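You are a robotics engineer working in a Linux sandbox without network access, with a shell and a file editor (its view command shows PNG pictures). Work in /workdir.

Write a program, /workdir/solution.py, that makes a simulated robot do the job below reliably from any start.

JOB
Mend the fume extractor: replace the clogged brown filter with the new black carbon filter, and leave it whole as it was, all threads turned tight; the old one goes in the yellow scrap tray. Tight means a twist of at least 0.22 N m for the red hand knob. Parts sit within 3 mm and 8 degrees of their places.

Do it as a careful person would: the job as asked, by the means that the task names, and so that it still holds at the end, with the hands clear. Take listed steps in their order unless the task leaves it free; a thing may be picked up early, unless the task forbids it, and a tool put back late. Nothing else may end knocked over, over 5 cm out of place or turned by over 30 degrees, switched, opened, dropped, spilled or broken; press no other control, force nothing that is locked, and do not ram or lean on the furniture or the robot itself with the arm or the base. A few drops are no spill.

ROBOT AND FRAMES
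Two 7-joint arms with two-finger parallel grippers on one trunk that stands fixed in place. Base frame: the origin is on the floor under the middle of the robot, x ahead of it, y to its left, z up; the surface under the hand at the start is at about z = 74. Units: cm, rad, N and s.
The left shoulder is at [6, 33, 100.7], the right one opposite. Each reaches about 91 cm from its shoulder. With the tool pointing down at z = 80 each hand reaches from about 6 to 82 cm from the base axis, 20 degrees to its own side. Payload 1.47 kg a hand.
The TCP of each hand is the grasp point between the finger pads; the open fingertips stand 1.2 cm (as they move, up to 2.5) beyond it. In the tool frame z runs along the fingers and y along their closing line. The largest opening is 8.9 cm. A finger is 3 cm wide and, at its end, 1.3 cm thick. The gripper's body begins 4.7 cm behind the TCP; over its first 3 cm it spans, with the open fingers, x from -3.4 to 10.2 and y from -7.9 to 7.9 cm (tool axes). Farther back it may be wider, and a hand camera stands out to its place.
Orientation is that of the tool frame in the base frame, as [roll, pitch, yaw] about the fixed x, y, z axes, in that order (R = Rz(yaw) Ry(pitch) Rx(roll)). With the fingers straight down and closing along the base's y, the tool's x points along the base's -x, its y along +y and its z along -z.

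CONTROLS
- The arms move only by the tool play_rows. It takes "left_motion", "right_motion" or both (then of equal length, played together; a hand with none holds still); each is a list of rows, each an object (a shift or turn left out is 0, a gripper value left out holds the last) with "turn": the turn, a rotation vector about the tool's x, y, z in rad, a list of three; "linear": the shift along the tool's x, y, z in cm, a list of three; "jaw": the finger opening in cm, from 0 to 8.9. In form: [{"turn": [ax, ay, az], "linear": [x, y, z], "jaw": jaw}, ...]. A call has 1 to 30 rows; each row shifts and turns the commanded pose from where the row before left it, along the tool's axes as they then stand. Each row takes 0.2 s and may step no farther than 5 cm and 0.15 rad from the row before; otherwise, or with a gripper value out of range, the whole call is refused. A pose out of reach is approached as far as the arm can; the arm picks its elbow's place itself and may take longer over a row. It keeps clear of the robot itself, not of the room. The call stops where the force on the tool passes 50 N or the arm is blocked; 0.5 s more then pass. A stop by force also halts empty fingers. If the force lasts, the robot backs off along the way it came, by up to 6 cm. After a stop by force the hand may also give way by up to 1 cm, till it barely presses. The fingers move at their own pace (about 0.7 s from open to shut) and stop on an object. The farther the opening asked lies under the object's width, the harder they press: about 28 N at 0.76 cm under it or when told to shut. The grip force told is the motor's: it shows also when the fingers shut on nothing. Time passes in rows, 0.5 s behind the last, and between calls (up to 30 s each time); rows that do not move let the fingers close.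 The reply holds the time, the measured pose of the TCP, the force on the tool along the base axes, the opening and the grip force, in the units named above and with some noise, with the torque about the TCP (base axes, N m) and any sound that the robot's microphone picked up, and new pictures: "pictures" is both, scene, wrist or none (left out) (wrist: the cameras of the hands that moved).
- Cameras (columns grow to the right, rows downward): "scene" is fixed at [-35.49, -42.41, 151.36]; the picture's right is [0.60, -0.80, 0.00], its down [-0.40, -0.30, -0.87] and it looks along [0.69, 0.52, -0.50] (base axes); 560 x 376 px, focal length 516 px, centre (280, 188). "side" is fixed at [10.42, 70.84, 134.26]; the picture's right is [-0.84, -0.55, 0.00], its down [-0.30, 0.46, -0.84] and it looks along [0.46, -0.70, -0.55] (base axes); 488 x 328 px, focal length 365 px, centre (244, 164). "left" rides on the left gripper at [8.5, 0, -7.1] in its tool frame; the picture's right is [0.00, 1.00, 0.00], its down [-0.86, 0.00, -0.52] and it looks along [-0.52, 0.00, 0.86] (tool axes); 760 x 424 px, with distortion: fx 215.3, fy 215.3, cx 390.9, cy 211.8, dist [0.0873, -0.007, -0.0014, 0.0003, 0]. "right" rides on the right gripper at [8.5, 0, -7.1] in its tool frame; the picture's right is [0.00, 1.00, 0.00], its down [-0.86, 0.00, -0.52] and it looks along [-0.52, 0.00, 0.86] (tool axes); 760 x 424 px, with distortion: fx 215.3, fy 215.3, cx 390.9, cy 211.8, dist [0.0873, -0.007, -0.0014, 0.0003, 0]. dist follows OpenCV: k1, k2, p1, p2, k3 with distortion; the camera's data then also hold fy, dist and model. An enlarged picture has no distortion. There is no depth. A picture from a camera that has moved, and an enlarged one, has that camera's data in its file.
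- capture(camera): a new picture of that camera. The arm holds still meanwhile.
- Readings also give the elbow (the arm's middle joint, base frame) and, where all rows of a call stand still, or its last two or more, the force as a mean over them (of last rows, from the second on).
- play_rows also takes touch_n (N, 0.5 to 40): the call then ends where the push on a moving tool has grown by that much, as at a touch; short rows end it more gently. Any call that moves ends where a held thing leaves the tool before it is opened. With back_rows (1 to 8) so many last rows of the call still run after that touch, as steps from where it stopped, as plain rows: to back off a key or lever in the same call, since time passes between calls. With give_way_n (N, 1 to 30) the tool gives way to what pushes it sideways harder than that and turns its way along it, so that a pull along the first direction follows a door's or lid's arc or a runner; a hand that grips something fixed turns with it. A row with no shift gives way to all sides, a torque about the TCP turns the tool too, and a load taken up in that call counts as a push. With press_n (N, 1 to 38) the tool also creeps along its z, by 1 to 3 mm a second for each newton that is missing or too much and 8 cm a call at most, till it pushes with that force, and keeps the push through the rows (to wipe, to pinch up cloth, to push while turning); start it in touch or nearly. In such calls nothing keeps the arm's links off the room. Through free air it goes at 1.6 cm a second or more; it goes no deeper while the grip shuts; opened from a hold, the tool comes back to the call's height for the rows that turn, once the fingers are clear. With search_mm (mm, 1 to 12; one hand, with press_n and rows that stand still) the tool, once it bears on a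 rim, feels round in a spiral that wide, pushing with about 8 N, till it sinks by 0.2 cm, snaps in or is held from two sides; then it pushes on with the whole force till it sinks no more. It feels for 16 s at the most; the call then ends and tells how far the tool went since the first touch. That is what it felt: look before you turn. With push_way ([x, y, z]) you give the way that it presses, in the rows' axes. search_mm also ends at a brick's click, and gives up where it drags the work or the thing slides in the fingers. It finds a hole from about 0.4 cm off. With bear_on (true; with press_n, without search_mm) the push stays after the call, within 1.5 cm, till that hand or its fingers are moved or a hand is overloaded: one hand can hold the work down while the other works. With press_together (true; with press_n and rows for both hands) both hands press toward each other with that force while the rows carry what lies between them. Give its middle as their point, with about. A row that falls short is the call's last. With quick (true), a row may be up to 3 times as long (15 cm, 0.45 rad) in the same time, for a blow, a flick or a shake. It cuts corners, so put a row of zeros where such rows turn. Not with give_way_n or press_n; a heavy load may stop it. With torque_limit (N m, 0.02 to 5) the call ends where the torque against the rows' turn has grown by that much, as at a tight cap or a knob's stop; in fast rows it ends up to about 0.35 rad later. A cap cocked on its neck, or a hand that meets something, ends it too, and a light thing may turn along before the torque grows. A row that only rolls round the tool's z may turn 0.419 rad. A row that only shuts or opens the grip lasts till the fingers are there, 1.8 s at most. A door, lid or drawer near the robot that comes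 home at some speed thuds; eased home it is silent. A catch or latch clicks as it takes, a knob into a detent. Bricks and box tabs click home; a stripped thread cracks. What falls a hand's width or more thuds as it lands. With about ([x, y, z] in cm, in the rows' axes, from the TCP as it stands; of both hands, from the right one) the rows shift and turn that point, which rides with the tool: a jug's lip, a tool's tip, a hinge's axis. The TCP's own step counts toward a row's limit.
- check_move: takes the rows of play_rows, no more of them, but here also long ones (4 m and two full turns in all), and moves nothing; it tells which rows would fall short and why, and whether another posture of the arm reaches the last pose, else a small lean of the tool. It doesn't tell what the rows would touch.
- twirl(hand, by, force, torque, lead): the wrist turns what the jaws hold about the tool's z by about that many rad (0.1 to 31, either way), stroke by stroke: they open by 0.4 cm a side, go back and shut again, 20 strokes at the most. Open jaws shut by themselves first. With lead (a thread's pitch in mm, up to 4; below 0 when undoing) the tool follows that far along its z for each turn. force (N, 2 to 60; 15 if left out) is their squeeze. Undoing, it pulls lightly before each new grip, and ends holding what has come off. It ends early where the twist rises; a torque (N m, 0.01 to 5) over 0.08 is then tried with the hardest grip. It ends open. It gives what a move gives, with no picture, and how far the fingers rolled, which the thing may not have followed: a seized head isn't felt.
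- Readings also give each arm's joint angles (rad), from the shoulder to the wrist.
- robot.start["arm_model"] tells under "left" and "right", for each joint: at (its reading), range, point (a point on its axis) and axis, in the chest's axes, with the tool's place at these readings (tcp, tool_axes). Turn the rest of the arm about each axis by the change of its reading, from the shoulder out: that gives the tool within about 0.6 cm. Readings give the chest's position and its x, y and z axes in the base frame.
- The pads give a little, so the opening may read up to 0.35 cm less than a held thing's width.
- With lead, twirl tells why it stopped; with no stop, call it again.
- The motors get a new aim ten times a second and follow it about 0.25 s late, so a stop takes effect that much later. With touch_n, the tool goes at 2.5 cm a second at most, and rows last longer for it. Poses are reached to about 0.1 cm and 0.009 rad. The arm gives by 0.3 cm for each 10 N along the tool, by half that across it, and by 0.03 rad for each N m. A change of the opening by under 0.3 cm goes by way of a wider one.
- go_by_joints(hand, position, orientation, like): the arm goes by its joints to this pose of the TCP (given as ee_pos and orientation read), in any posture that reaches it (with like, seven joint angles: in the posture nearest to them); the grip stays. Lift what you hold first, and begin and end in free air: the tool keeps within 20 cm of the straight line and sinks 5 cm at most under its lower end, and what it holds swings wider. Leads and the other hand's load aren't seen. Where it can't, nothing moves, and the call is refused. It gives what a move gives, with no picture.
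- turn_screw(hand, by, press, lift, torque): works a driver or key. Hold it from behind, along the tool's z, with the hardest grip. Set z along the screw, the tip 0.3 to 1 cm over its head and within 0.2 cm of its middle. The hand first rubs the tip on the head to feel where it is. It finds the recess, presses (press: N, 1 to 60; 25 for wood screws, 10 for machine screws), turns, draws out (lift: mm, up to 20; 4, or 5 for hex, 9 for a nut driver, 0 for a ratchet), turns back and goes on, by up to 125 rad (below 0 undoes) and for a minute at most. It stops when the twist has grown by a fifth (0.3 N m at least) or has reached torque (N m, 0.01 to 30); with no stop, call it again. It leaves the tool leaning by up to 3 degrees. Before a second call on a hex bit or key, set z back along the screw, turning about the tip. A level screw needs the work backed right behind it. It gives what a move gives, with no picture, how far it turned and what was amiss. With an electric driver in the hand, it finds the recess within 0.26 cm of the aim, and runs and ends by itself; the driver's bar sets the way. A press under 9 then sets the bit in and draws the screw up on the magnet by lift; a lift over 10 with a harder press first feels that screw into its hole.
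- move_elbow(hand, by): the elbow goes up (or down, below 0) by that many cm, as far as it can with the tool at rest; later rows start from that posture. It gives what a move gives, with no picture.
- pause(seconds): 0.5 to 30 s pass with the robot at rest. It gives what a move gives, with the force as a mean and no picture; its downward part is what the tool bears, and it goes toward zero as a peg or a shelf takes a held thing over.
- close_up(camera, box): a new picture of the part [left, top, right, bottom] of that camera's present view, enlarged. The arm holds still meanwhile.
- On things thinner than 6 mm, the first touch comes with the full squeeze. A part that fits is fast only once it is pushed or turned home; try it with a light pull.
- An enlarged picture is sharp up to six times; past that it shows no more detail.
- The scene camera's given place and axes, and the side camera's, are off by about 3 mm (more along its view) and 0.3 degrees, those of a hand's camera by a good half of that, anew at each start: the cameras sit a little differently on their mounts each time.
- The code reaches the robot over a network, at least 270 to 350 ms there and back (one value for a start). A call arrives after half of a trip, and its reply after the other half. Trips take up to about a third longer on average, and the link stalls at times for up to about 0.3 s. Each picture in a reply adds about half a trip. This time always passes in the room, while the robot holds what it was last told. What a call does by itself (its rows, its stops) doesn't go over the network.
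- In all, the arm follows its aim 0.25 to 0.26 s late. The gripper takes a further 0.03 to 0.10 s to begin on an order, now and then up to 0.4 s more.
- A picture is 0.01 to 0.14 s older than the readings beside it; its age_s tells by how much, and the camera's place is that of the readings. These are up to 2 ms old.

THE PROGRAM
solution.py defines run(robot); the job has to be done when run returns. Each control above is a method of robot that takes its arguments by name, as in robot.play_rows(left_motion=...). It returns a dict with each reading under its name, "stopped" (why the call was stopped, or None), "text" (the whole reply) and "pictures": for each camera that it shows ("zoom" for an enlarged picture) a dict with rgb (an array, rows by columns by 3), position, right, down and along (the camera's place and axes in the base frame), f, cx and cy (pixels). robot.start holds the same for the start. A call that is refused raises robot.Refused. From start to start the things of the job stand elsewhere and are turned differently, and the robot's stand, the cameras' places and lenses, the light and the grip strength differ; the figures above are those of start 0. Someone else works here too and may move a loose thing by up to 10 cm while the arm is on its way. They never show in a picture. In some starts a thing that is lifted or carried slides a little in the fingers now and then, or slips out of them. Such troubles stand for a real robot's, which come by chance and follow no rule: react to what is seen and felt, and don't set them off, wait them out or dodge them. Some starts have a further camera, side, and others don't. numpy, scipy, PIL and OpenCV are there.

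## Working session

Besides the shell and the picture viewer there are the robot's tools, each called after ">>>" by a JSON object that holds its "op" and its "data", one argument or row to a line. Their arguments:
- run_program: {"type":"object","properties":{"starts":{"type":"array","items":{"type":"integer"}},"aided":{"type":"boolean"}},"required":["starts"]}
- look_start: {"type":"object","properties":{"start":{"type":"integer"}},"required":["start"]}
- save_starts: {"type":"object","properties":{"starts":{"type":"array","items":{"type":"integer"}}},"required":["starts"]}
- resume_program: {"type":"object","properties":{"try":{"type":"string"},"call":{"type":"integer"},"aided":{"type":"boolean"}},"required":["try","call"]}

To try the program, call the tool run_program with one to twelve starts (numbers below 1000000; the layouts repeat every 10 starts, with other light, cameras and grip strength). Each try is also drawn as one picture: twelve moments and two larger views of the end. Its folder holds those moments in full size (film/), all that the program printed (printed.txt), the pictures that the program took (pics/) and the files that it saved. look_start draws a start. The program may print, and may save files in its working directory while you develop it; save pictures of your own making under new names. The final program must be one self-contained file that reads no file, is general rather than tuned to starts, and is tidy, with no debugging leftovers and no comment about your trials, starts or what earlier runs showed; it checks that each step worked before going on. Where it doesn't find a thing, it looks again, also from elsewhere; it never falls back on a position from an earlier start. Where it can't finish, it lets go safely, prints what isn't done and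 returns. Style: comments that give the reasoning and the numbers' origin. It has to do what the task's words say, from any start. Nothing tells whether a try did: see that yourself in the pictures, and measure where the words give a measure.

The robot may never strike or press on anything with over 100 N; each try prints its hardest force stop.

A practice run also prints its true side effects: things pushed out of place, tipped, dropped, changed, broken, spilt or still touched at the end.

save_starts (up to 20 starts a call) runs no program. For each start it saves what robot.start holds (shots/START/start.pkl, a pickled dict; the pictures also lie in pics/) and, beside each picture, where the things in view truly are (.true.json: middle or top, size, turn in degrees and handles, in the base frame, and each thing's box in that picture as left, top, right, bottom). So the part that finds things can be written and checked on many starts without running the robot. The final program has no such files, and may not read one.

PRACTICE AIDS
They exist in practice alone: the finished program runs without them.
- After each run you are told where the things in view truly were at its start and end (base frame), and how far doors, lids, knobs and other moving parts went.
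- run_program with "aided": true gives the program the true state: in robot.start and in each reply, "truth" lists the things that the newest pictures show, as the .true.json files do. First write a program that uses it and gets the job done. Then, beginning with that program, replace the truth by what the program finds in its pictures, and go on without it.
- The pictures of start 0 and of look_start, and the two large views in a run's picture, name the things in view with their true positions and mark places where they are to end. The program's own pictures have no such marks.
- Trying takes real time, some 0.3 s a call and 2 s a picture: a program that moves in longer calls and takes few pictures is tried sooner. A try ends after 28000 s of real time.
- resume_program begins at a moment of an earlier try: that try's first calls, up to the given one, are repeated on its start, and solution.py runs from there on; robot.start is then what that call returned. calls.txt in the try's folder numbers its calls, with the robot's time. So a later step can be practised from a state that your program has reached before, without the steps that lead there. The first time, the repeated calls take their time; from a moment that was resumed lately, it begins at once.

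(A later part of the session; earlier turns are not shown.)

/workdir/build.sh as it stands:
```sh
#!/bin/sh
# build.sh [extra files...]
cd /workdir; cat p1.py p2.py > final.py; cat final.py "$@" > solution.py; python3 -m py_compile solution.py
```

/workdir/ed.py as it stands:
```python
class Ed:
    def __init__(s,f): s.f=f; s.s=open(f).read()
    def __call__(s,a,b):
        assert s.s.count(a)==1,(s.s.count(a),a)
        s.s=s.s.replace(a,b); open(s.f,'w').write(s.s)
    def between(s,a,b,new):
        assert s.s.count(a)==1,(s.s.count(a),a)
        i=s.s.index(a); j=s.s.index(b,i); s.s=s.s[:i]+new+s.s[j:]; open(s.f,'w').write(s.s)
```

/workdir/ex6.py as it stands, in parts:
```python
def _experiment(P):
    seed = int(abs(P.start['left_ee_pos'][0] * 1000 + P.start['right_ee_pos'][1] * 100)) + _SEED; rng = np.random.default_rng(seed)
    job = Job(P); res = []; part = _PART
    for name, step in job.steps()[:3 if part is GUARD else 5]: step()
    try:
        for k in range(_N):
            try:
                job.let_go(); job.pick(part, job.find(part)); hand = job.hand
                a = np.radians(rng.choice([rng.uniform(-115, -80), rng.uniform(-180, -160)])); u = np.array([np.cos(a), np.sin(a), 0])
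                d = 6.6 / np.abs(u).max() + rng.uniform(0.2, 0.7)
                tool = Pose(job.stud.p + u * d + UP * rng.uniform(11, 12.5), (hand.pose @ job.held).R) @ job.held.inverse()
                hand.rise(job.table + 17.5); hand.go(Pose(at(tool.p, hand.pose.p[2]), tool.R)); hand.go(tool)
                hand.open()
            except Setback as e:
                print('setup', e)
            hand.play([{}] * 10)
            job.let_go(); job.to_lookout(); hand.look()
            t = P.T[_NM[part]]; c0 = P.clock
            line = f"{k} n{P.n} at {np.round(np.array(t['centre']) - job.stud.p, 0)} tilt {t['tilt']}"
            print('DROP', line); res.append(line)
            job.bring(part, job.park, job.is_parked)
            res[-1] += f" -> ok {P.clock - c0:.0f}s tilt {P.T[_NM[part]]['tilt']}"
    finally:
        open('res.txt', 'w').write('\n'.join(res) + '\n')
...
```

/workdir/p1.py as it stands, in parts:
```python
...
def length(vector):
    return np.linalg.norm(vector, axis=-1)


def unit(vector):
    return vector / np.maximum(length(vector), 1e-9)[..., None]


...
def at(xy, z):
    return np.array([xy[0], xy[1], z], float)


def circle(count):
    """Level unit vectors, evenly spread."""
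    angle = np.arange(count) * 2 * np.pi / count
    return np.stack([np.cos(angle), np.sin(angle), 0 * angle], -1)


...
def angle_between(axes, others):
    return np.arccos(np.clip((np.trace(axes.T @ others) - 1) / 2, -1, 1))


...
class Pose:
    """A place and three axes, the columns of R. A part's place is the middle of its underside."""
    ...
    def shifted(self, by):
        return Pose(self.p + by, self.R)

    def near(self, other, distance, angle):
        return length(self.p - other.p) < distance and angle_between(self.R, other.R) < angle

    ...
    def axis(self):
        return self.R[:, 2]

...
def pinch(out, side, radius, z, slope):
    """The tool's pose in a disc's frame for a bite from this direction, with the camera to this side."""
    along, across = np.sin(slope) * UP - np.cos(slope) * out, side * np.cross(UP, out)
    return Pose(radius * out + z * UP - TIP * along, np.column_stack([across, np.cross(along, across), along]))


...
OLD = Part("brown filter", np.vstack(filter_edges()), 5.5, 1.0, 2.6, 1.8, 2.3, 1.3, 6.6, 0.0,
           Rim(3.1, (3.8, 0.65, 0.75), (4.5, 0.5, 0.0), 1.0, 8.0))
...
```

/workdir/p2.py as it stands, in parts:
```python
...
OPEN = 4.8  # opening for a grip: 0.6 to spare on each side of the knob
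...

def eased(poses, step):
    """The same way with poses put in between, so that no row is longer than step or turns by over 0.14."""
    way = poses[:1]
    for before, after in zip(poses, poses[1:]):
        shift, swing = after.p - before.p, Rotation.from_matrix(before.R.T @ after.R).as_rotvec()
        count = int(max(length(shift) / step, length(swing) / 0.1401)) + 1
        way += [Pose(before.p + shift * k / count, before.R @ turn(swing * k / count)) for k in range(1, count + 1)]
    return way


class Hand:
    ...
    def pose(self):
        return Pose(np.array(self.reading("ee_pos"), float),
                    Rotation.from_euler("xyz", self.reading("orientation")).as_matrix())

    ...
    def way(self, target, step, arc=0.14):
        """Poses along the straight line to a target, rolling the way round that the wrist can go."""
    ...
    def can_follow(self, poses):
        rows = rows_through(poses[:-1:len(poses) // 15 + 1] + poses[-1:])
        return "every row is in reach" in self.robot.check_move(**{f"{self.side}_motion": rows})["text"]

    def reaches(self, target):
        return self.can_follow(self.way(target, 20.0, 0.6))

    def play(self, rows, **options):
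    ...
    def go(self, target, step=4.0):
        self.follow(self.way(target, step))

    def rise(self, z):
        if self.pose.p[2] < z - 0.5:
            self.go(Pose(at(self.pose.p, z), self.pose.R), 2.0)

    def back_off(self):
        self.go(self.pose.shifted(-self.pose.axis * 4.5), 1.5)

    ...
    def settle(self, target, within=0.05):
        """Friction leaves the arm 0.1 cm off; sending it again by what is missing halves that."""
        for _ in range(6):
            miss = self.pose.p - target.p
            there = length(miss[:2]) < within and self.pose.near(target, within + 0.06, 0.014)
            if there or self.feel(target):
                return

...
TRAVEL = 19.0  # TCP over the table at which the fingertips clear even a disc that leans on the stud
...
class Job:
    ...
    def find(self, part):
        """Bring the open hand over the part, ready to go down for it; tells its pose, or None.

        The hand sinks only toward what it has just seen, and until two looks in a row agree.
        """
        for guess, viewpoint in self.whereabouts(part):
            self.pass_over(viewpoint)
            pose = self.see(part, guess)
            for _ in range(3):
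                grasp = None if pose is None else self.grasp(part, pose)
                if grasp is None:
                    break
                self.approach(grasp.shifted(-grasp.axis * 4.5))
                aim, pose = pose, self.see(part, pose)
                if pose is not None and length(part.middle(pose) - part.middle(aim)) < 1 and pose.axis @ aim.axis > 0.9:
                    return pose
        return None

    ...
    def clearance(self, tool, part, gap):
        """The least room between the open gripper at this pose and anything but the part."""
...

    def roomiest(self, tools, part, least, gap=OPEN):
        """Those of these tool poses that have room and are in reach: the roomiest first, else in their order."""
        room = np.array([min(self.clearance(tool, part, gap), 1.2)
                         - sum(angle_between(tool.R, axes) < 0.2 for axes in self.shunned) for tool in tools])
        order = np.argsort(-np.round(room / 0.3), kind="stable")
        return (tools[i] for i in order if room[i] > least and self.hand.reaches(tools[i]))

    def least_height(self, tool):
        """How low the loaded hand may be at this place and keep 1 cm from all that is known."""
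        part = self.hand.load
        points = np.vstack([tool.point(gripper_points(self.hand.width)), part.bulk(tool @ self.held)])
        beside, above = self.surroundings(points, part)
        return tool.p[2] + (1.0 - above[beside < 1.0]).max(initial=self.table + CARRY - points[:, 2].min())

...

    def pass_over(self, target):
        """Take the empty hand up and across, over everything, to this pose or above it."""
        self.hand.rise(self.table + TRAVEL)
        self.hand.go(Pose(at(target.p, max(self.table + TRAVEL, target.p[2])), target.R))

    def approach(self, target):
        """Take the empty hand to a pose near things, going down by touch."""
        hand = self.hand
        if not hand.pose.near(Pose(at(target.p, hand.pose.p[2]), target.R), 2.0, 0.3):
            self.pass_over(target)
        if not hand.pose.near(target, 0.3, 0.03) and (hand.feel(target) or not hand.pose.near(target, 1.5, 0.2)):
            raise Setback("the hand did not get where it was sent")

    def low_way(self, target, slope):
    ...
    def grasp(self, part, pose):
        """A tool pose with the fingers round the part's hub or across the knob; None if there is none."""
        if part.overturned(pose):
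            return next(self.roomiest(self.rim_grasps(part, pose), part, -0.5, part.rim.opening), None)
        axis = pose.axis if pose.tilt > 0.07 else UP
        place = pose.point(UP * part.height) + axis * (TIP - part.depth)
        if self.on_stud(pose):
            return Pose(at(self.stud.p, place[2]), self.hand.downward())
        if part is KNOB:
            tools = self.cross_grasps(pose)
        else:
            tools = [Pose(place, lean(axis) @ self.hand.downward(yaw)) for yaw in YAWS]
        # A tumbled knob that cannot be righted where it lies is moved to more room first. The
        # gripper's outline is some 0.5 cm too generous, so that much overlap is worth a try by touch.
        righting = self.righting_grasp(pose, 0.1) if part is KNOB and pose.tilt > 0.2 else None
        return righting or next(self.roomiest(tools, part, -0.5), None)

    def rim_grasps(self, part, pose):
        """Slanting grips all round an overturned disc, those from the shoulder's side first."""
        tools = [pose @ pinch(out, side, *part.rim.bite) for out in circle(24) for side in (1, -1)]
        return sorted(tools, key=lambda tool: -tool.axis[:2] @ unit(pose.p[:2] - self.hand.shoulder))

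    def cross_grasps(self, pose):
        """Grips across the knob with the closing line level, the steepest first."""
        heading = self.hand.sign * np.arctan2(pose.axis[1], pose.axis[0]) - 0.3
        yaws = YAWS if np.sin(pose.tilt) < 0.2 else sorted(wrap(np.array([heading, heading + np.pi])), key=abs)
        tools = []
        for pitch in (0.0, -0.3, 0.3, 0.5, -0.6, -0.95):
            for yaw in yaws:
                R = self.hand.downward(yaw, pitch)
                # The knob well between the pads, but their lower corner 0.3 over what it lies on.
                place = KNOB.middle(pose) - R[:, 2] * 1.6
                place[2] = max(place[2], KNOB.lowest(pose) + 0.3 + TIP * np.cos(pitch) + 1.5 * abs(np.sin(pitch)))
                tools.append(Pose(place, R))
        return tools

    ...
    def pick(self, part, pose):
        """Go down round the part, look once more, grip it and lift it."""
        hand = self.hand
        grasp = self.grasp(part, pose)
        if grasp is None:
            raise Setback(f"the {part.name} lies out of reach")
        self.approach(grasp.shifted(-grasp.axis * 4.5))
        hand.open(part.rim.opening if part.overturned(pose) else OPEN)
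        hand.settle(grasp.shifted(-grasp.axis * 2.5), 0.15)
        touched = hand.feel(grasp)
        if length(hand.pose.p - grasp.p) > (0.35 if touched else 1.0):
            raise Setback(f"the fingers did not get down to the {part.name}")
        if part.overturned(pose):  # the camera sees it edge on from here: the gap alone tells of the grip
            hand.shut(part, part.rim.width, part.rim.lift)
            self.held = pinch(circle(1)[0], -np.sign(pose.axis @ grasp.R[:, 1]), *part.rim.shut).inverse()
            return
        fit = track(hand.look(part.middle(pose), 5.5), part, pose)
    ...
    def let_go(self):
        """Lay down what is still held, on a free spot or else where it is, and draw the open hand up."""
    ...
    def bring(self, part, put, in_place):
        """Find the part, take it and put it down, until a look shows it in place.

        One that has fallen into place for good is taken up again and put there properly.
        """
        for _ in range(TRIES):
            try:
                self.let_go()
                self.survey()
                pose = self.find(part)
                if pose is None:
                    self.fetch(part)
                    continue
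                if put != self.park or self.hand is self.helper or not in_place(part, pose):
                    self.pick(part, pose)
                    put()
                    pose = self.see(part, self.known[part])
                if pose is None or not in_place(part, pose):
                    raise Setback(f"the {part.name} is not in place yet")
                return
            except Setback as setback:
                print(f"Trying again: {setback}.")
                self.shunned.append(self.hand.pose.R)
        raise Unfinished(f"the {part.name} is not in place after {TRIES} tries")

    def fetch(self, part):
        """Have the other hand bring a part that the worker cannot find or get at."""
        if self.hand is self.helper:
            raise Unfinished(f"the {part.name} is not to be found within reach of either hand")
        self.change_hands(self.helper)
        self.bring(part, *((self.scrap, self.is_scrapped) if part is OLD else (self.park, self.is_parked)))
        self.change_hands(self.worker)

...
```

```bash
cd /workdir && cat runs/020_start36/res.txt; head -c 9000 runs/020_start36/trace.txt
```

```text
0 n81 at [ -6. -23.   2.] tilt 180 -> ok 85s tilt 0
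1 n142 at [-23.  -2.   2.] tilt 180
   7    9.9 play_ [42.58, 6.02, 103.99] F [0.5, 0.0, -0.1] gap 4.82 j [1.5, -0.1, -0.8, 1.9, -0.1, 1.3, -2.1] 
28   43.5 calibrate stud [55.472  5.989 73.993] 1 guard 30.0 mount [-0.22  0.21  0.32] left
   31   50.6 go_by [42.7, 5.78, 103.88] F [0.5, -0.2, 0.9] gap 4.82 j [0.7, -0.1, -0.1, 1.9, -0.0, 1.3, -2.2] 
32   50.6 survey tray [41.6  22.58 73.99] 90 [41.5, 22.5, 75.5]
34   52.6 scan black filter 1.00 [42.86 -2.39 74.94] tilt 0.8 spin 0  TRUE [42.8, -2.3, 75.3] 0 72.0
36   56.8 see black filter [42.72 -2.3  75.45] tilt 0.0 spin -1  TRUE [42.8, -2.3, 75.3] 0 72.0
36   56.8 bring red hand knob
36   56.8 let_go
38   59.1 scan black filter 1.00 [42.84 -2.4  74.9 ] tilt 0.7 spin 0  TRUE [42.8, -2.3, 75.3] 0 72.0
38   59.1 survey tray [41.47 22.69 73.99] 0 [41.5, 22.5, 75.5]
40   63.0 see red hand knob [55.49  6.02 85.42] tilt 0.2 spin 35  TRUE [55.5, 6.0, 85.5] 0 -90.0
40   63.0 grasp [55.5  6.  87.2] tool tilt 0 toward -180 cam -163 clear 1.2
42   65.4 see red hand knob [55.49  5.99 85.39] tilt 0.3 spin 35  TRUE [55.5, 6.0, 85.5] 0 -90.0
42   65.4 pick red hand knob
42   65.4 grasp [55.5  6.  87.2] tool tilt 0 toward -180 cam -163 clear 1.1
   47   74.0 play_ [55.48, 5.98, 87.26] F [-1.0, -0.3, 0.5] gap 3.54 j [0.6, 0.4, -0.1, 1.8, 0.1, 1.0, -2.4] 
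47   74.0 unscrew
   48  141.5 twirl [55.54, 6.0, 87.65] F [-0.1, 0.4, 0.9] gap 5.2 j [0.9, 0.4, -0.5, 1.8, 0.3, 1.0, 2.9] 
   49  204.7 twirl [55.47, 5.98, 87.87] F [0.2, 0.3, 0.1] gap 5.2 j [0.8, 0.4, -0.3, 1.8, 0.1, 1.0, 2.8] 
   50  250.5 twirl [55.49, 6.0, 88.61] F [-0.3, 0.5, 0.5] gap 3.5 j [0.7, 0.4, -0.3, 1.8, 0.1, 1.0, 2.8] it has come off its thread and is still held
52  251.9 check_grip held [-0.09 -0.    3.14] [55.62  5.95 88.52] tilt 0.7 spin -88  TRUE [55.6, 5.9, 88.6] 1 32.0
52  251.9 park
   57  267.3 play_ [41.39, 8.01, 77.08] F [-0.7, 0.0, -0.2] gap 3.5 j [0.2, 0.3, 0.4, 2.4, -0.2, 0.5, -2.4] stopped in row 12 (left hand): the force on the tool changed by as much as was asked; the commanded pose now l
   58  268.6 play_ [41.4, 8.01, 77.08] F [-1.0, -0.3, -0.2] gap 4.8 j [0.2, 0.3, 0.4, 2.4, -0.2, 0.5, -2.4] 
59  270.5 set_down [41.4722458   7.98943044 73.99345888] True
60  270.5 see red hand knob [41.38  8.02 74.94] tilt 0.5 spin -41  TRUE [41.4, 8.0, 75.0] 0 75.0
60  270.5 let_go
64  277.2 see wire guard [55.51  5.99 82.94] tilt 0.2 spin 30  TRUE [55.5, 6.0, 83.0] 0 -90.0
64  277.2 grasp [55.5  6.  86.1] tool tilt 0 toward -180 cam -163 clear 1.3
66  280.1 see wire guard [55.5   6.   82.95] tilt 0.1 spin 30  TRUE [55.5, 6.0, 83.0] 0 -90.0
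66  280.1 pick wire guard
66  280.1 grasp [55.5  6.  86.1] tool tilt 0 toward -180 cam -163 clear 1.3
   71  288.6 play_ [55.58, 5.96, 86.15] F [1.1, 0.0, 2.2] gap 2.27 j [0.2, 0.4, 0.3, 1.8, -0.2, 0.9, -2.2] 
73  290.6 check_grip held [0.01 0.02 4.63] [55.54  5.86 87.52] tilt 0.0 spin 29  TRUE [55.5, 5.9, 87.5] 0 -91.0
   77  296.8 play_ [54.05, -1.08, 90.02] F [0.0, -1.2, 0.1] gap 4.78 j [0.3, 0.5, 0.4, 1.6, -0.2, 1.1, -2.1] 
78  299.7 let_go
DROP 0 n81 at [ -6. -23.   2.] tilt 180
81  303.3 bring wire guard
81  303.3 let_go
83  305.1 scan black filter 1.00 [42.83 -2.42 74.92] tilt 0.8 spin 0  TRUE [42.8, -2.3, 75.3] 0 72.0
83  305.1 survey tray [41.47 22.57 73.99] 0 [41.5, 22.5, 75.5]
85  309.4 scan wire guard 
85  309.4 see wire guard None
87  319.9 scan wire guard 0.84 [ 49.19 -17.49  75.29] tilt 179.3 spin 174  TRUE [49.1, -17.4, 75.5] 180 41.0 | 0.59 [ 49.43 -18.05  72.94] tilt 7.3 spin -15  TRUE [49.1, -17.4, 75.5] 180 41.0
89  337.3 see wire guard [ 49.18 -17.45  75.35] tilt 179.5 spin 121  TRUE [49.1, -17.4, 75.5] 180 41.0
90  337.3 grasp [ 43.7 -15.6  77.2] tool tilt 47 toward 161 cam -109 clear 0.8
93  348.1 scan wire guard 0.72 [ 49.27 -17.37  75.32] tilt 178.8 spin -165  TRUE [49.1, -17.4, 75.5] 180 41.0
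93  348.1 see wire guard [ 49.27 -17.37  75.32] tilt 178.8 spin 135  TRUE [49.1, -17.4, 75.5] 180 41.0
93  348.1 pick wire guard
      check left hand would fall short: row 3, 4 (row 3: the arm is stretched; short by 1.8 cm and 0.244 rad; no clear pos
      check left hand would fall short: row 3, 4 (row 3: the arm is stretched; short by 1.8 cm and 0.297 rad; no clear pos
      check left hand would fall short: row 3, 4 (row 3: the arm is stretched; short by 2.2 cm and 0.279 rad; no clear pos
      check left hand would fall short: row 2, 3 (row 2: the arm is stretched; short by 1.0 cm and 0.122 rad; no clear pos
98  348.1 grasp [ 43.7 -15.5  77. ] tool tilt 48 toward 162 cam -108 clear 0.7
   100  365.0 play_ [40.57, -14.48, 79.96] F [0.2, -0.2, -0.1] gap 1.81 j [0.8, 0.5, 0.3, 2.1, -1.8, 0.6, 0.7] 
   103  370.5 play_ [43.99, -15.64, 77.39] F [1.1, 0.8, 5.2] gap 0.64 j [0.8, 0.6, 0.2, 2.0, -1.9, 0.6, 0.7] 
104  372.0 park
      check left hand would fall short: row 3, 4 (row 3: the arm is stretched; short by 2.1 cm and 0.384 rad; no clear pos
      check left hand would fall short: row 3, 4 (row 3: the arm is stretched; short by 2.5 cm and 0.454 rad; no clear pos
      check left hand would fall short: row 3, 4 (row 3: the arm is stretched; short by 1.3 cm and 0.244 rad; no clear pos
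      check left hand would fall short: row 4, 5 (row 4: the arm is stretched; short by 0.9 cm and 0.157 rad; no clear pos
      check left hand would fall short: row 5 (row 5: the arm is stretched; short by 1.4 cm and 0.279 rad; no clear postur
   113  383.8 play_ [53.3, -11.49, 83.42] F [0.5, 0.1, 0.0] gap 0.58 j [0.9, 0.6, 0.0, 1.9, -1.8, 0.9, -2.3] stopped in row 12 (left hand): the force on the tool changed by as much as was asked; the commanded pose now l
   114  385.3 play_ [53.23, -11.45, 83.43] F [0.0, 0.4, 0.1] gap 4.76 j [0.9, 0.6, 0.0, 1.9, -1.8, 0.9, -2.3] 
116  388.6 set_down [ 54.4722458  -11.51056956  73.99345888] True
117  388.6 scan wire guard 0.87 [ 49.26 -11.77  75.37] tilt 0.2 spin -3  TRUE [49.2, -11.7, 75.4] 0 -63.0
117  388.6 see wire guard [ 49.26 -11.77  75.37] tilt 0.2 spin -3  TRUE [49.2, -11.7, 75.4] 0 -63.0
117  388.6 let_go
121  405.8 see wire guard [ 49.23 -11.69  75.31] tilt 0.5 spin -3  TRUE [49.2, -11.7, 75.4] 0 -63.0
122  405.8 grasp [ 49.2 -11.7  78.5] tool tilt 0 toward -180 cam -165 clear 1.8
124  412.1 see wire guard [ 49.2  -11.67  75.32] tilt 0.3 spin -3  TRUE [49.2, -11.7, 75.4] 0 -63.0
124  412.1 pick wire guard
125  412.1 grasp [ 49.2 -11.7  78.5] tool tilt 0 toward -180 cam -165 clear 1.8
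   132  423.4 play_ [49.15, -11.69, 78.59] F [0.4, -0.3, 0.1] gap 2.36 j [0.7, 0.7, 0.2, 1.5, -0.2, 0.9, -2.0] 
134  424.9 check_grip held [0.04 0.   4.61] [ 49.23 -11.72  77.38] tilt 0.0 spin -4  TRUE [49.3, -11.7, 77.4] 0 -63.0
   138  432.6 play_ [48.55, 4.37, 90.33] F [-0.6, 0.2, 0.1] gap 4.76 j [0.5, 0.2, 0.1, 2.0, -0.0, 1.0, -2.2] 
139  435.5 let_go
DROP 1 n142 at [-23.  -2.   2.] tilt 180
142  438.8 bring wire guard
142  438.8 let_go
144  440.6 scan black filter 1.00 [42.81 -2.41 74.92] tilt 0.7 spin 1  TRUE [42.8, -2.3, 75.3] 0 72.0
144  440.6 survey tray [41.47 22.57 73.99] 90 [41.5, 22.5, 75.5]
146  445.2 scan wire guard 
146  445.2 see wire guard None
148  448.2 scan wire guard 0.99 [32.39  3.76 75.37] tilt 178.6 spin 83  TRUE [32.4, 3.8, 75.5] 180 0.0
150  466.8 see wire guard [32.38  3.75 75.36] tilt 179.7 spin -166  TRUE [32.4, 3.8, 75.5] 180 0.0
151  466.8 grasp [28.2  7.9 77.1] tool tilt 47 toward 136 cam 45 clear 0.8
Trying again: the hand did not get where it was sent.
153  477.4 let_go
   155  486.7 go_by [42.45, 5.99, 104.03] F [0.6, -0.3, -0.2] gap 4.76 j [0.6, -0.1, -0.0, 1.9, 0.0, 1.3, -2.2] 
156  486.7 scan black filter 1.00 [42.84 -2.4  74.91] tilt 0.9 spin -0  TRUE [42.8, -2.3, 75.3] 0 72.0
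156  486.7 survey tray [41.6  22.57 73.99] 90 [41.5, 22.5, 75.5]
158  490.8 see wire guard [32.44  3.8  75.32] tilt 179.7 spin -33  TRUE [32.4, 3.8, 75.5] 180 0.0
159  490.8 grasp [28.3  7.9 77.1] tool tilt 47 toward 136 cam 45 clear 0.8
Trying again: the hand did not get where it was sent.
161  501.6 let_go
   164  511.9 go_by [42.44, 6.05, 104.05] F [0.4, -0.2, -1.3] gap 4.76 j [0.7, -0.1, -0.0, 1.9, 0.0, 1.3, -2.2] 
165  511.9 scan black filter 1.00 [42.84 -2.4  74.91] tilt 0.7 spin 0  TRUE [42.8, -2.3, 75.3] 0 72.0
165  511.9 survey tray [41.47 22.56 73.99] 90 [41.5, 22.5, 75.5]
167  516.1 see wire guard [32.45  3.8  75.33] tilt 179.7 spin 9  TRUE [32.4, 3.8, 75.5] 180 0.0
168  516.1 grasp [28.3  7.9 77.1] tool tilt 47 toward 136 cam 45 clear 0.8
Trying again: the hand did not get where it was sent.
170  526.9 let_go
   173  537.5 go_by [42.56, 6.05, 104.04] F [-0.3, 0.6, 0.0] gap 4.76 j [0.7, -0.1, -0.0, 1.9, 0.0, 1.3, -2.2] 
174  537.5 scan black filter 1.00 [42.81 -2.43 74.91] tilt 0.7 spin 0  TRUE [42.8, -2.3, 75.3] 0 72.0
174  537.5 survey tray [41.47 22.57 73.99] 90 [41.5, 22.5, 75.5]
176  541.7 see wire guard [32.45  3.79 75.27] tilt 179.7 spin -104  TRUE [32.4, 3.8, 75.5] 180 0.0
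177  541.7 grasp [28.3  7.9 77. ] tool tilt 47 toward 136 cam 45 clear 0.7
Trying again: the hand did not get where it was sent.
179  552.9 let_go
   182  563.5 go_by [42.56, 6.0, 103.95] F [-0.7, 0.5, 0.2
```

```bash
cd /workdir && cat runs/020_start38/res.txt; grep -n "DROP\|Trying" runs/020_start38/trace.txt; cat runs/020_start45/res.txt; grep -n "DROP\|Trying" runs/020_start45/trace.txt; cat runs/020_start31/res.txt; grep -n "DROP\|Trying" runs/020_start31/trace.txt
```

```text
0 n91 at [-18.  -3.   1.] tilt 180 -> ok 91s tilt 0
1 n144 at [-23.   3.   1.] tilt 177 -> ok 126s tilt 0
2 n211 at [ -3. -24.   1.] tilt 180 -> ok 90s tilt 0
3 n263 at [-23.   2.   1.] tilt 180 -> ok 94s tilt 0
36:DROP 0 n91 at [-18.  -3.   1.] tilt 180
68:DROP 1 n144 at [-23.   3.   1.] tilt 177
85:Trying again: the wire guard cannot be made out in the fingers.
107:DROP 2 n211 at [ -3. -24.   1.] tilt 180
140:DROP 3 n263 at [-23.   2.   1.] tilt 180
150:Trying again: the hand did not get where it was sent.
0 n78 at [  2. -22.   1.] tilt 0 -> ok 303s tilt 0
1 n269 at [-24.  -1.   1.] tilt 180 -> ok 76s tilt 0
2 n337 at [ -2. -27.   1.] tilt 180 -> ok 95s tilt 0
3 n391 at [ -6. -21.   1.] tilt 177 -> ok 139s tilt 0
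36:DROP 0 n78 at [  2. -22.   1.] tilt 0
202:DROP 1 n269 at [-24.  -1.   1.] tilt 180
248:DROP 2 n337 at [ -2. -27.   1.] tilt 180
281:DROP 3 n391 at [ -6. -21.   1.] tilt 177
300:Trying again: the load did not get where it was sent.
0 n79 at [  3. -30.   2.] tilt 163 -> ok 296s tilt 0
1 n205 at [  1. -26.   1.] tilt 180 -> ok 93s tilt 0
2 n257 at [ -7. -19.   1.] tilt 177 -> ok 71s tilt 0
3 n314 at [ -8. -22.   1.] tilt 180 -> ok 78s tilt 0
36:DROP 0 n79 at [  3. -30.   2.] tilt 163
53:Trying again: the fingers did not get down to the wire guard.
63:Trying again: the hand did not get where it was sent.
74:Trying again: the fingers did not get down to the wire guard.
96:Trying again: the wire guard is not in place yet.
123:DROP 1 n205 at [  1. -26.   1.] tilt 180
157:DROP 2 n257 at [ -7. -19.   1.] tilt 177
198:DROP 3 n314 at [ -8. -22.   1.] tilt 180
```

```bash
cd /workdir && sed -n '36,165p' runs/020_start38/trace.txt | cut -c1-210 | grep -v "survey\|scan black"
```

```text
DROP 0 n91 at [-18.  -3.   1.] tilt 180
91  313.0 bring wire guard
91  313.0 let_go
95  318.8 scan wire guard 
95  318.8 see wire guard None
97  328.0 scan wire guard 0.95 [ 42.16 -11.97  75.38] tilt 178.8 spin -11  TRUE [42.2, -12.0, 75.5] 180 -113.0
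99  345.2 see wire guard [ 42.21 -12.    75.3 ] tilt 177.5 spin 175  TRUE [42.2, -12.0, 75.5] 180 -113.0
100  345.2 grasp [ 37.5 -15.5  77. ] tool tilt 48 toward -145 cam 127 clear 0.5
103  357.5 scan wire guard 0.72 [ 42.17 -11.97  75.44] tilt 179.7 spin -75  TRUE [42.2, -12.0, 75.5] 180 -113.0
103  357.5 see wire guard [ 42.16 -11.97  75.44] tilt 179.7 spin -32  TRUE [42.2, -12.0, 75.5] 180 -113.0
103  357.5 pick wire guard
104  357.5 grasp [ 36.8 -14.2  77.2] tool tilt 47 toward -158 cam 112 clear 0.9
   108  381.9 play_ [34.01, -15.05, 80.46] F [-0.8, -0.3, 0.5] gap 1.81 j [1.1, -0.3, -0.6, 3.0, -2.7, 0.5, 1.1] 
   112  388.4 play_ [36.92, -13.96, 77.53] F [0.7, 0.1, 6.5] gap 0.53 j [1.2, 0.0, -0.6, 2.8, -2.8, 0.6, 1.4] 
113  389.9 park
   117  399.2 play_ [54.22, -27.9, 83.12] F [-0.2, -0.1, 0.0] gap 0.38 j [0.7, 0.9, -0.3, 1.5, -0.6, 1.6, -2.3] stopped in row 13 (right hand): the force on the tool changed by as much as was asked; the command
   118  400.7 play_ [54.24, -27.87, 83.1] F [-0.9, -0.2, 0.8] gap 4.73 j [0.7, 0.9, -0.3, 1.5, -0.6, 1.7, -2.3] 
120  404.0 set_down [ 54.01169701 -29.00031169  74.02043443] True
121  404.0 scan wire guard 0.88 [ 53.93 -26.94  75.39] tilt 0.7 spin 25  TRUE [53.9, -26.9, 75.4] 0 25.0 | 0.57 [ 51.78 -17.39  83.93] tilt 108.4 spin -19  TRUE [53.9, -26.9, 75.4] 0 25.0
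121  404.0 see wire guard [ 53.93 -26.94  75.39] tilt 0.7 spin 25  TRUE [53.9, -26.9, 75.4] 0 25.0
121  404.0 let_go
125  422.6 see wire guard [ 53.96 -26.89  75.38] tilt 0.4 spin 25  TRUE [53.9, -26.9, 75.4] 0 25.0
126  422.6 grasp [ 53.9 -26.9  78.5] tool tilt 0 toward -180 cam 165 clear 2.7
128  428.8 see wire guard [ 53.98 -26.88  75.41] tilt 0.2 spin 25  TRUE [53.9, -26.9, 75.4] 0 25.0
128  428.8 pick wire guard
129  428.8 grasp [ 54.  -26.9  78.6] tool tilt 0 toward -180 cam 165 clear 2.7
   134  437.3 play_ [53.97, -26.87, 78.58] F [0.0, -0.4, 1.7] gap 2.29 j [0.3, 0.3, -0.2, 2.2, 0.1, 0.6, -2.8] 
136  438.7 check_grip held [0.07 0.   4.6 ] [ 53.79 -27.    77.58] tilt 0.0 spin 25  TRUE [53.8, -27.0, 77.6] 0 24.0
   140  446.4 play_ [53.35, -9.47, 90.25] F [0.4, -1.0, -0.5] gap 4.8 j [0.5, 0.3, -0.1, 1.9, 0.0, 1.0, -2.4] 
141  449.2 let_go
DROP 1 n144 at [-23.   3.   1.] tilt 177
144  452.5 bring wire guard
144  452.5 let_go
148  458.9 scan wire guard 
148  458.9 see wire guard None
150  463.3 scan wire guard 0.97 [37.9  -5.94 75.47] tilt 177.0 spin -110  TRUE [37.9, -5.9, 75.5] 177 -174.0
152  481.0 see wire guard [37.96 -5.94 75.43] tilt 177.6 spin -97  TRUE [37.9, -5.9, 75.5] 177 -174.0
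153  481.0 grasp [33.4 -2.3 77.2] tool tilt 47 toward 143 cam 51 clear 0.8
156  492.9 scan wire guard 0.68 [38.   -6.03 75.47] tilt 177.8 spin -92  TRUE [37.9, -5.9, 75.5] 177 -174.0 | 0.62 [30.74  6.57 81.74] tilt 45.7 spin -23  TRUE [37.9, -5.9, 75.5] 177 -174.0
156  492.9 see wire guard [38.   -6.03 75.47] tilt 177.8 spin -92  TRUE [37.9, -5.9, 75.5] 177 -174.0
156  492.9 pick wire guard
157  492.9 grasp [32.7 -3.7 77.1] tool tilt 48 toward 157 cam 66 clear 0.8
   161  515.1 play_ [29.58, -2.38, 80.26] F [0.0, -0.3, -0.6] gap 1.84 j [0.8, 0.2, 0.5, 2.5, -1.2, 1.1, 1.1] 
   164  520.6 play_ [32.75, -3.58, 77.16] F [-0.4, 0.6, 0.6] gap 0.58 j [0.8, 0.3, 0.4, 2.5, -1.3, 1.0, 1.2] 
165  522.0 park
Trying again: the wire guard cannot be made out in the fingers.
170  533.5 let_go
170  533.5 park
   174  543.7 play_ [54.05, -27.88, 81.97] F [-0.5, -1.6, 2.1] gap 0.24 j [0.3, 0.7, 0.2, 1.7, -1.0, 1.6, -2.1] stopped in row 14 (right hand): the force on the tool changed by as much as was asked; the command
   175  545.1 play_ [54.04, -27.85, 81.95] F [-0.5, -0.4, -0.1] gap 4.74 j [0.3, 0.7, 0.2, 1.7, -1.0, 1.6, -2.1] 
177  548.4 set_down [ 54.01169701 -29.00031169  74.02043443] True
183  559.0 scan wire guard 0.95 [ 54.16 -31.08  75.38] tilt 0.4 spin -1  TRUE [54.1, -31.1, 75.4] 0 59.0
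183  559.0 see wire guard [ 54.16 -31.08  75.38] tilt 0.4 spin -1  TRUE [54.1, -31.1, 75.4] 0 59.0
184  559.0 grasp [ 54.1 -31.1  78.5] tool tilt 0 toward -180 cam 165 clear 3.0
187  578.7 see wire guard [ 54.16 -31.05  75.39] tilt 0.4 spin -1  TRUE [54.1, -31.1, 75.4] 0 59.0
187  578.7 let_go
191  584.3 see wire guard [ 54.14 -31.08  75.36] tilt 0.4 spin -1  TRUE [54.1, -31.1, 75.4] 0 59.0
192  584.3 grasp [ 54.1 -31.1  78.5] tool tilt 0 toward -180 cam 165 clear 3.0
194  590.4 see wire guard [ 54.16 -31.07  75.39] tilt 0.3 spin -1  TRUE [54.1, -31.1, 75.4] 0 59.0
194  590.4 pick wire guard
195  590.4 grasp [ 54.2 -31.1  78.5] tool tilt 0 toward -180 cam 165 clear 3.0
   201  600.5 play_ [54.19, -31.03, 78.57] F [0.4, -0.1, 0.8] gap 2.25 j [-0.1, 0.3, 0.1, 2.2, -0.1, 0.6, -2.8] 
203  602.0 check_grip held [0.11 0.01 4.63] [ 54.29 -30.97  77.41] tilt 0.0 spin -1  TRUE [54.2, -31.0, 77.4] 0 59.0
   207  609.5 play_ [61.0, -16.29, 89.8] F [-0.1, -0.1, -0.4] gap 4.78 j [0.1, 0.4, 0.3, 1.7, -0.1, 1.0, -2.5] 
208  612.3 let_go
DROP 2 n211 at [ -3. -24.   1.] tilt 180
211  615.8 bring wire guard
211  615.8 let_go
215  622.4 scan wire guard 
215  622.4 see wire guard None
217  631.4 scan wire guard 0.84 [ 57.5  -33.5   75.14] tilt 178.9 spin 54  TRUE [57.3, -33.2, 75.5] 180 -93.0
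219  649.8 see wire guard [ 57.37 -33.32  75.35] tilt 179.6 spin -70  TRUE [57.3, -33.2, 75.5] 180 -93.0
220  649.8 grasp [ 51.5 -33.2  77.1] tool tilt 47 toward 178 cam -91 clear 0.8
224  666.0 scan wire guard 0.72 [ 57.36 -33.23  75.37] tilt 178.3 spin 117  TRUE [57.3, -33.2, 75.5] 180 -93.0
224  666.0 see wire guard [ 57.36 -33.23  75.37] tilt 178.3 spin 117  TRUE [57.3, -33.2, 75.5] 180 -93.0
224  666.0 pick wire guard
225  666.0 grasp [ 51.6 -33.   77.3] tool tilt 45 toward 178 cam -93 clear 0.9
   227  681.5 play_ [48.42, -32.89, 80.46] F [-0.4, -0.9, -0.6] gap 1.79 j [0.5, 0.3, -0.5, 2.9, -0.1, -0.8, 1.8] 
   230  687.0 play_ [51.63, -33.02, 77.53] F [2.6, -1.0, 2.1] gap 0.64 j [0.4, 0.5, -0.4, 2.8, -0.1, -0.9, 1.9] 
231  688.4 park
   236  700.6 play_ [53.85, -30.18, 83.6] F [0.0, -0.1, -0.1] gap 0.58 j [-0.3, 1.0, -0.2, 1.7, -1.8, -1.4, -1.1] stopped in row 12 (right hand): the force on the tool changed by as much as was asked; the comma
   237  702.0 play_ [53.92, -30.08, 83.6] F [-0.2, -0.1, -0.4] gap 4.77 j [-0.3, 1.0, -0.2, 1.7, -1.8, -1.4, -1.1] 
239  705.5 set_down [ 54.01169701 -29.00031169  74.02043443] True
240  705.5 scan wire guard 0.89 [ 54.13 -31.95  75.41] tilt 0.2 spin -12  TRUE [54.1, -32.0, 75.4] 0 168.0
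240  705.5 see wire guard [ 54.13 -31.95  75.41] tilt 0.2 spin -12  TRUE [54.1, -32.0, 75.4] 0 168.0
240  705.5 let_go
244  722.6 see wire guard [ 54.09 -32.    75.39] tilt 0.5 spin -12  TRUE [54.1, -32.0, 75.4] 0 168.0
245  722.6 grasp [ 54.1 -32.   78.5] tool tilt 0 toward -180 cam 165 clear 3.0
247  729.0 see wire guard [ 54.11 -32.01  75.4 ] tilt 0.3 spin -12  TRUE [54.1, -32.0, 75.4] 0 168.0
247  729.0 pick wire guard
248  729.0 grasp [ 54.1 -32.   78.6] tool tilt 0 toward -180 cam 165 clear 3.0
   252  736.3 play_ [54.16, -32.01, 78.53] F [-0.1, -0.5, 1.7] gap 2.34 j [0.3, 0.8, -0.5, 1.5, -2.7, -0.9, -0.0] 
254  737.7 check_grip held [0.1  0.03 4.58] [ 54.07 -32.02  77.24] tilt 0.0 spin -13  TRUE [54.1, -32.0, 77.2] 0 168.0
   258  745.4 play_ [53.7, -9.75, 90.49] F [-0.2, 0.3, 0.3] gap 4.8 j [0.7, 0.9, -0.6, 1.0, -2.7, -1.4, 0.5] 
259  748.2 let_go
   262  757.3 go_by [47.41, -9.02, 104.08] F [0.3, 0.8, -0.5] gap 4.8 j [0.5, -0.0, -0.0, 1.8, 0.0, 1.3, -2.3] 
DROP 3 n263 at [-23.   2.   1.] tilt 180
263  757.3 bring wire guard
263  757.3 let_go
267  763.8 scan wire guard 
267  763.8 see wire guard None
269  768.2 scan wire guard 0.97 [37.93 -6.95 75.42] tilt 179.7 spin -166  TRUE [38.0, -6.9, 75.5] 180 50.0
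271  785.5 see wire guard [37.97 -6.93 75.34] tilt 179.5 spin 47  TRUE [38.0, -6.9, 75.5] 180 50.0
272  785.5 grasp [ 33.2 -10.3  77.1] tool tilt 47 toward -145 cam 125 clear 0.8
Trying again: the hand did not get where it was sent.
274  790.3 let_go
278  796.8 see wire guard [38.04 -6.93 75.33] tilt 179.4 spin 165  TRUE [38.0, -6.9, 75.5] 180 50.0
279  796.8 grasp [ 33.3 -10.3  77.1] tool tilt 47 toward -145 cam -55 clear 0.8
282  813.2 see wire guard [38.08 -6.73 75.33] tilt 178.9 spin -6  TRUE [38.0, -6.9, 75.5] 180 50.0
282  813.2 pick wire guard
283  813.2 grasp [32.8 -4.3 77.1] tool tilt 47 toward 156 cam 65 clear 0.8
   287  828.7 play_ [29.98, -2.93, 80.23] F [-0.5, -0.7, 0.0] gap 1.8 j [2.3, 0.3, -1.0, 2.5, -0.8, 0.8, 0.8] 
   290  833.9 play_ [32.97, -4.4, 77.28] F [1.5, -1.2, 7.2] gap 0.65 j [2.2, 0.5, -1.0, 2.5, -0.8, 0.6, 0.9] 
291  835.4 park
   295  846.3 play_ [54.42, -27.8, 83.18] F [-0.4, 0.2, 0.9] gap 0.49 j [1.0, 1.0, -0.7, 1.5, -0.4, 1.5, -2.4] stopped in row 13 (right hand): the force on the tool changed by as much as was asked; the commande
   296  847.7 play_ [54.37, -27.75, 83.19] F [0.0, 0.2, 0.3] gap 4.76 j [1.0, 1.0, -0.7, 1.5, -0.4, 1.5, -2.4] 
298  851.2 set_down [ 54.01169701 -29.00031169  74.02043443] True
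299  851.2 see wire guard [ 54.49 -29.85  75.41] tilt 0.5 spin 1  TRUE [54.5, -29.8, 75.4] 0 -179.0
```

```bash
cd /workdir && sed -n '36,201p' runs/020_start45/trace.txt | cut -c1-170 | grep -v "survey\|scan black" | uniq -w 40 -c | head -90;  sed -n '281,330p' runs/020_start45/trace.txt | cut -c1-210 | grep -v "survey\|scan black"
```

```text
      1 DROP 0 n78 at [  2. -22.   1.] tilt 0
      1 78  296.2 bring wire guard
      1 78  296.2 let_go
      1 82  302.5 scan wire guard 
      1 82  302.5 see wire guard None
      1 84  315.7 scan wire guard 0.55 [ 67.95 -11.23  75.17] tilt 21.0 spin -10  TRUE [67.2, -11.1, 75.4] 0 37.0
      1 86  332.8 scan wire guard 0.71 [ 67.57 -11.28  75.32] tilt 8.5 spin -18  TRUE [67.2, -11.1, 75.4] 0 37.0
      1 86  332.8 see wire guard [ 67.57 -11.28  75.32] tilt 8.5 spin -18  TRUE [67.2, -11.1, 75.4] 0 37.0
     22       check left hand would fall short: row 2 (row 2: the arm is stretched; short by 1.0 cm and 0.0 rad; no clear posture 
      1 108  332.8 grasp None
      1 110  355.0 scan wire guard 
      1 111  355.0 scan wire guard 
      1 112  355.0 scan wire guard 
      1 114  402.2 scan wire guard 0.83 [ 67.1  -11.25  75.61] tilt 0.3 spin -23  TRUE [67.2, -11.1, 75.4] 0 37.0
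      1 116  420.1 see wire guard [ 67.17 -11.19  75.59] tilt 0.4 spin -23  TRUE [67.2, -11.1, 75.4] 0 37.0
     22       check left hand would fall short: row 2 (row 2: the arm is stretched; short by 5.5 cm and 0.0 rad; no clear posture 
      1 138  420.1 grasp None
      1 140  430.7 scan wire guard 0.57 [ 66.51 -10.9   76.14] tilt 3.6 spin 31  TRUE [67.2, -11.1, 75.4] 0 37.0
      1 142  449.2 see wire guard [ 67.18 -11.23  75.54] tilt 0.4 spin -23  TRUE [67.2, -11.1, 75.4] 0 37.0
     22       check left hand would fall short: row 2 (row 2: the arm is stretched; short by 3.5 cm and 0.0 rad; no clear posture 
      1 164  449.2 grasp None
      1 166  459.0 scan wire guard 0.59 [ 66.89 -10.64  75.83] tilt 23.7 spin -15  TRUE [67.2, -11.1, 75.4] 0 37.0
      1 168  475.5 scan wire guard 0.61 [ 67.2  -10.99  75.45] tilt 8.3 spin -17  TRUE [67.2, -11.1, 75.4] 0 37.0
      1 168  475.5 see wire guard [ 67.2  -10.99  75.45] tilt 8.3 spin -17  TRUE [67.2, -11.1, 75.4] 0 37.0
     18       check left hand would fall short: row 1 (row 1: the arm is stretched; short by 10.3 cm and 0.087 rad; no clear postu
      1 186  475.5 grasp None
      1 188  498.0 scan wire guard 0.85 [ 67.2  -11.26  75.44] tilt 0.1 spin -23  TRUE [67.2, -11.1, 75.4] 0 37.0
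      1 190  516.5 see wire guard [ 67.17 -11.2   75.54] tilt 0.3 spin -23  TRUE [67.2, -11.1, 75.4] 0 37.0
     22       check left hand would fall short: row 5, 6 (row 5: the arm is stretched; short by 0.9 cm and 0.087 rad; no clear pos
      1 212  516.5 grasp None
      1 214  533.2 bring wire guard
      1 214  533.2 let_go
      1    215  534.6 play_ [29.9, -44.85, 112.08] F [-1.4, -0.3, -0.2] gap 4.79 j [0.5, -0.9, -0.5, 2.2, -0.4, 1.8, -2.8] 
      1 219  543.7 see wire guard [ 67.24 -11.05  75.09] tilt 0.5 spin -23  TRUE [67.2, -11.1, 75.4] 0 37.0
      1 220  543.7 grasp [ 67.2 -11.   78.2] tool tilt 0 toward -180 cam 165 clear 2.6
      1 222  550.1 see wire guard [ 67.25 -11.06  75.12] tilt 0.4 spin -23  TRUE [67.2, -11.1, 75.4] 0 37.0
      1 222  550.1 pick wire guard
      1 223  550.1 grasp [ 67.2 -11.   78.3] tool tilt 0 toward -180 cam 165 clear 2.6
      1    227  557.4 play_ [67.38, -11.01, 78.54] F [0.8, -1.2, 2.7] gap 2.43 j [0.5, 0.8, -0.2, 1.4, 0.1, 0.9, -2.6] 
      1 229  558.9 check_grip held [0.13 0.09 4.82] [ 67.33 -10.79  76.87] tilt 0.5 spin -22  TRUE [67.3, -10.9, 77.1] 0 38.0
      1 229  558.9 park
      1    234  573.0 play_ [46.6, 12.36, 78.55] F [0.1, 0.0, 0.8] gap 2.43 j [1.1, 0.7, -0.3, 1.6, 0.3, 0.9, -2.2] stopped in row 14 (right hand): the force on the tool changed 
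      1    235  575.0 play_ [46.46, 12.4, 78.56] F [-0.1, 0.2, 0.6] gap 4.8 j [1.1, 0.7, -0.3, 1.6, 0.3, 0.9, -2.2] 
      1 236  576.6 set_down [46.4825516  12.46865803 74.15102911] True
      1 237  576.6 see wire guard [46.55 12.48 75.11] tilt 0.0 spin -22  TRUE [46.5, 12.4, 75.4] 0 38.0
      1 240  585.8 let_go
      1 244  593.4 see wire guard [46.5  12.33 75.51] tilt 0.0 spin -22  TRUE [46.5, 12.4, 75.4] 0 38.0
      1 245  593.4 grasp [46.5 12.3 78.7] tool tilt 0 toward -180 cam -165 clear 2.0
      1 247  599.5 see wire guard [46.55 12.34 75.53] tilt 0.0 spin -22  TRUE [46.5, 12.4, 75.4] 0 38.0
      1 247  599.5 let_go
      1 251  604.8 see wire guard [46.52 12.33 75.52] tilt 0.0 spin -22  TRUE [46.5, 12.4, 75.4] 0 38.0
      1 252  604.8 grasp [46.5 12.3 78.7] tool tilt 0 toward -180 cam -165 clear 2.0
      1 254  611.0 see wire guard [46.54 12.36 75.52] tilt 0.0 spin -22  TRUE [46.5, 12.4, 75.4] 0 38.0
      1 254  611.0 pick wire guard
      1 255  611.0 grasp [46.5 12.4 78.7] tool tilt 0 toward -180 cam -165 clear 2.0
      1    259  618.5 play_ [46.49, 12.35, 78.68] F [-0.1, 0.2, 0.2] gap 2.41 j [0.6, 0.3, -0.1, 2.3, 0.0, 0.6, -2.4] 
      1 261  620.0 check_grip held [-0.05 -0.02  4.54] [46.53 12.39 77.68] tilt 0.0 spin -22  TRUE [46.5, 12.4, 77.5] 0 38.0
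      1    265  627.2 play_ [58.54, 10.59, 90.95] F [0.7, -0.4, -0.3] gap 4.74 j [0.5, 0.4, -0.1, 1.7, 0.0, 1.1, -2.5] 
      1 266  630.0 let_go
DROP 3 n391 at [ -6. -21.   1.] tilt 177
391  933.0 bring wire guard
391  933.0 let_go
395  939.6 scan wire guard 
395  939.6 see wire guard None
397  949.5 scan wire guard 0.78 [ 59.78 -10.6   75.5 ] tilt 177.7 spin 160  TRUE [59.8, -10.4, 75.5] 177 29.0
399  968.4 see wire guard [ 59.74 -10.48  75.65] tilt 176.6 spin -176  TRUE [59.8, -10.4, 75.5] 177 29.0
400  968.4 grasp [ 55.6 -14.5  77.6] tool tilt 45 toward -133 cam 134 clear 1.0
404  985.0 scan wire guard 0.69 [ 59.7  -10.51  75.58] tilt 177.3 spin 130  TRUE [59.8, -10.4, 75.5] 177 29.0
404  985.0 see wire guard [ 59.71 -10.5   75.56] tilt 178.0 spin -167  TRUE [59.8, -10.4, 75.5] 177 29.0
404  985.0 pick wire guard
405  985.0 grasp [ 55.6 -14.6  77.4] tool tilt 46 toward -134 cam 134 clear 0.9
   407  999.4 play_ [53.33, -16.95, 80.59] F [0.2, 0.7, 0.1] gap 1.73 j [1.4, 1.7, -1.9, 0.6, 1.1, 1.6, 3.1] 
   410 1004.7 play_ [55.54, -14.62, 77.87] F [0.7, -0.3, 5.2] gap 0.54 j [1.4, 1.8, -2.0, 0.7, 1.2, 1.6, 3.0] 
411 1006.1 park
      check left hand would fall short: row 9 (row 9: joint 5, 7 at its end (1 is at the shoulder); short by 2.1 cm and 0.
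      check left hand would fall short: row 14 (row 14: joint 5, 7 at its end (1 is at the shoulder); short by 0.9 cm and 
Trying again: the load did not get where it was sent.
416 1017.5 let_go
416 1017.5 park
      check left hand would fall short: row 1 (row 1: joint 5, 7 at its end (1 is at the shoulder); short by 4.7 cm and 0.
      check left hand would fall short: row 1 (row 1: joint 5, 7 at its end (1 is at the shoulder); short by 4.8 cm and 0.
      check left hand would fall short: row 1 (row 1: joint 5, 7 at its end (1 is at the shoulder); short by 2.5 cm and 0.
   423 1024.6 play_ [68.66, 28.62, 83.69] F [0.7, -0.5, -1.3] gap 0.48 j [1.2, 1.8, -1.5, 2.2, 3.0, 1.6, -3.1] stopped in row 12 (left hand): the force on the tool changed by as much as was asked; the commanded
   424 1026.0 play_ [68.65, 28.66, 83.7] F [1.2, -0.2, 0.6] gap 4.78 j [1.2, 1.8, -1.5, 2.2, 3.0, 1.6, -3.1] 
426 1029.5 set_down [69.4825516  27.96865803 74.15102911] True
   431 1050.1 go_by [52.28, 11.18, 103.88] F [0.3, -0.2, -0.7] gap 4.77 j [0.5, 0.1, -0.0, 1.7, 0.0, 1.3, -2.4] 
434 1055.1 scan wire guard 0.99 [67.88 28.45 75.54] tilt 0.3 spin -18  TRUE [67.9, 28.5, 75.4] 0 -18.0
434 1055.1 see wire guard [67.88 28.45 75.54] tilt 0.3 spin -18  TRUE [67.9, 28.5, 75.4] 0 -18.0
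435 1055.1 grasp [67.9 28.4 78.7] tool tilt 0 toward -180 cam -165 clear 2.6
437 1072.3 see wire guard [67.92 28.46 75.53] tilt 0.1 spin -18  TRUE [67.9, 28.5, 75.4] 0 -18.0
```

```bash
cd /workdir && cp p1.py p1_v4.py && cp p2.py p2_v4.py && python3 - <<'E'
from ed import Ed
e=Ed('p2.py')
e('''    def reaches(self, target):
        return self.can_follow(self.way(target, 20.0, 0.6))
''','''    def reaches(self, target, *onward):
        return self.can_follow(self.way(target, 20.0, 0.6) + list(onward))
''')
e.between('    def roomiest(self','    def least_height','''    def roomiest(self, tools, part, least, gap=OPEN, ample=1.2):
        """Those of these tool poses that have room and are in reach: the roomiest first, else in their order."""
        room = np.array([min(self.clearance(tool, part, gap), ample)
                         - any(angle_between(tool.R, axes) < 0.4 for axes in self.shunned) for tool in tools])
        order = np.argsort(-np.round(room / 0.3), kind="stable")
        return (tools[i] for i in order if room[i] > least and self.gets_to(tools[i]))

    def gets_to(self, tool):
        """The posture that the arm ends in depends on its way, and the empty hand comes from above."""
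        if self.hand.load is not None:
            return self.hand.reaches(tool)
        return self.hand.reaches(self.above(drawn_back(tool)), drawn_back(tool), tool)

''')
e('''    def pass_over(self, target):
        """Take the empty hand up and across, over everything, to this pose or above it."""
        self.hand.rise(self.table + TRAVEL)
        self.hand.go(Pose(at(target.p, max(self.table + TRAVEL, target.p[2])), target.R))
''','''    def above(self, target):
        return Pose(at(target.p, max(self.table + TRAVEL, target.p[2])), target.R)

    def pass_over(self, target):
        """Take the empty hand up and across, over everything, to this pose or above it."""
        self.hand.rise(self.table + TRAVEL)
        self.hand.go(self.above(target))
''')
e('''not hand.pose.near(target, 1.5, 0.2)):
''','''not hand.pose.near(target, 1.5, 0.2)):
            self.shunned.append(target.R)
''')
e('''def eased(poses, step):''','''def drawn_back(tool, by=4.5):
    """Back along the fingers; by default so far that their tips are clear of any part they were round."""
    return tool.shifted(-tool.axis * by)


def eased(poses, step):''')
e('self.go(self.pose.shifted(-self.pose.axis * 4.5), 1.5)','self.go(drawn_back(self.pose), 1.5)')
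e('''                self.approach(grasp.shifted(-grasp.axis * 4.5))
''','''                self.approach(drawn_back(grasp))
''')
e('''        self.approach(grasp.shifted(-grasp.axis * 4.5))
''','''        self.approach(drawn_back(grasp))
''')
e('hand.settle(grasp.shifted(-grasp.axis * 2.5), 0.15)','hand.settle(drawn_back(grasp, 2.5), 0.15)')
e('part, -0.5, part.rim.opening), None)','part, -0.5, part.rim.opening, 0.4), None)')
e.between('    def rim_grasps','    def cross_grasps','''    def rim_grasps(self, part, pose):
        """Slanting grips all round an overturned disc: first those from over the mat, where the
        lower finger meets nothing unknown, and of these the ones from the shoulder's side."""
        def awkwardness(tool):
            heading = unit(tool.axis[:2])
            off_mat = length(self.free[0][:, :2] - (tool.p[:2] - 3 * heading)).min() > 0.7
            return off_mat, -heading @ unit(pose.p[:2] - self.hand.shoulder)

        return sorted((pose @ pinch(out, side, *part.rim.bite) for out in circle(24) for side in (1, -1)),
                      key=awkwardness)

''')
e('''                    self.fetch(part)
                    continue
''','''                    self.fetch(part)
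                    if part is OLD:  # the helper has put it straight in the tray
                        return
                    continue
''')
e=Ed('ex6.py')
e('''    try:
        for k in range(_N):
            try:
                job.let_go(); job.pick(part, job.find(part)); hand = job.hand
''','''    try:
        for k in range(_N):
            hand = job.hand
            try:
                job.let_go(); job.pick(part, job.find(part))
''')
E
./build.sh dev.py ex6.py
```

```text
(no output)
```

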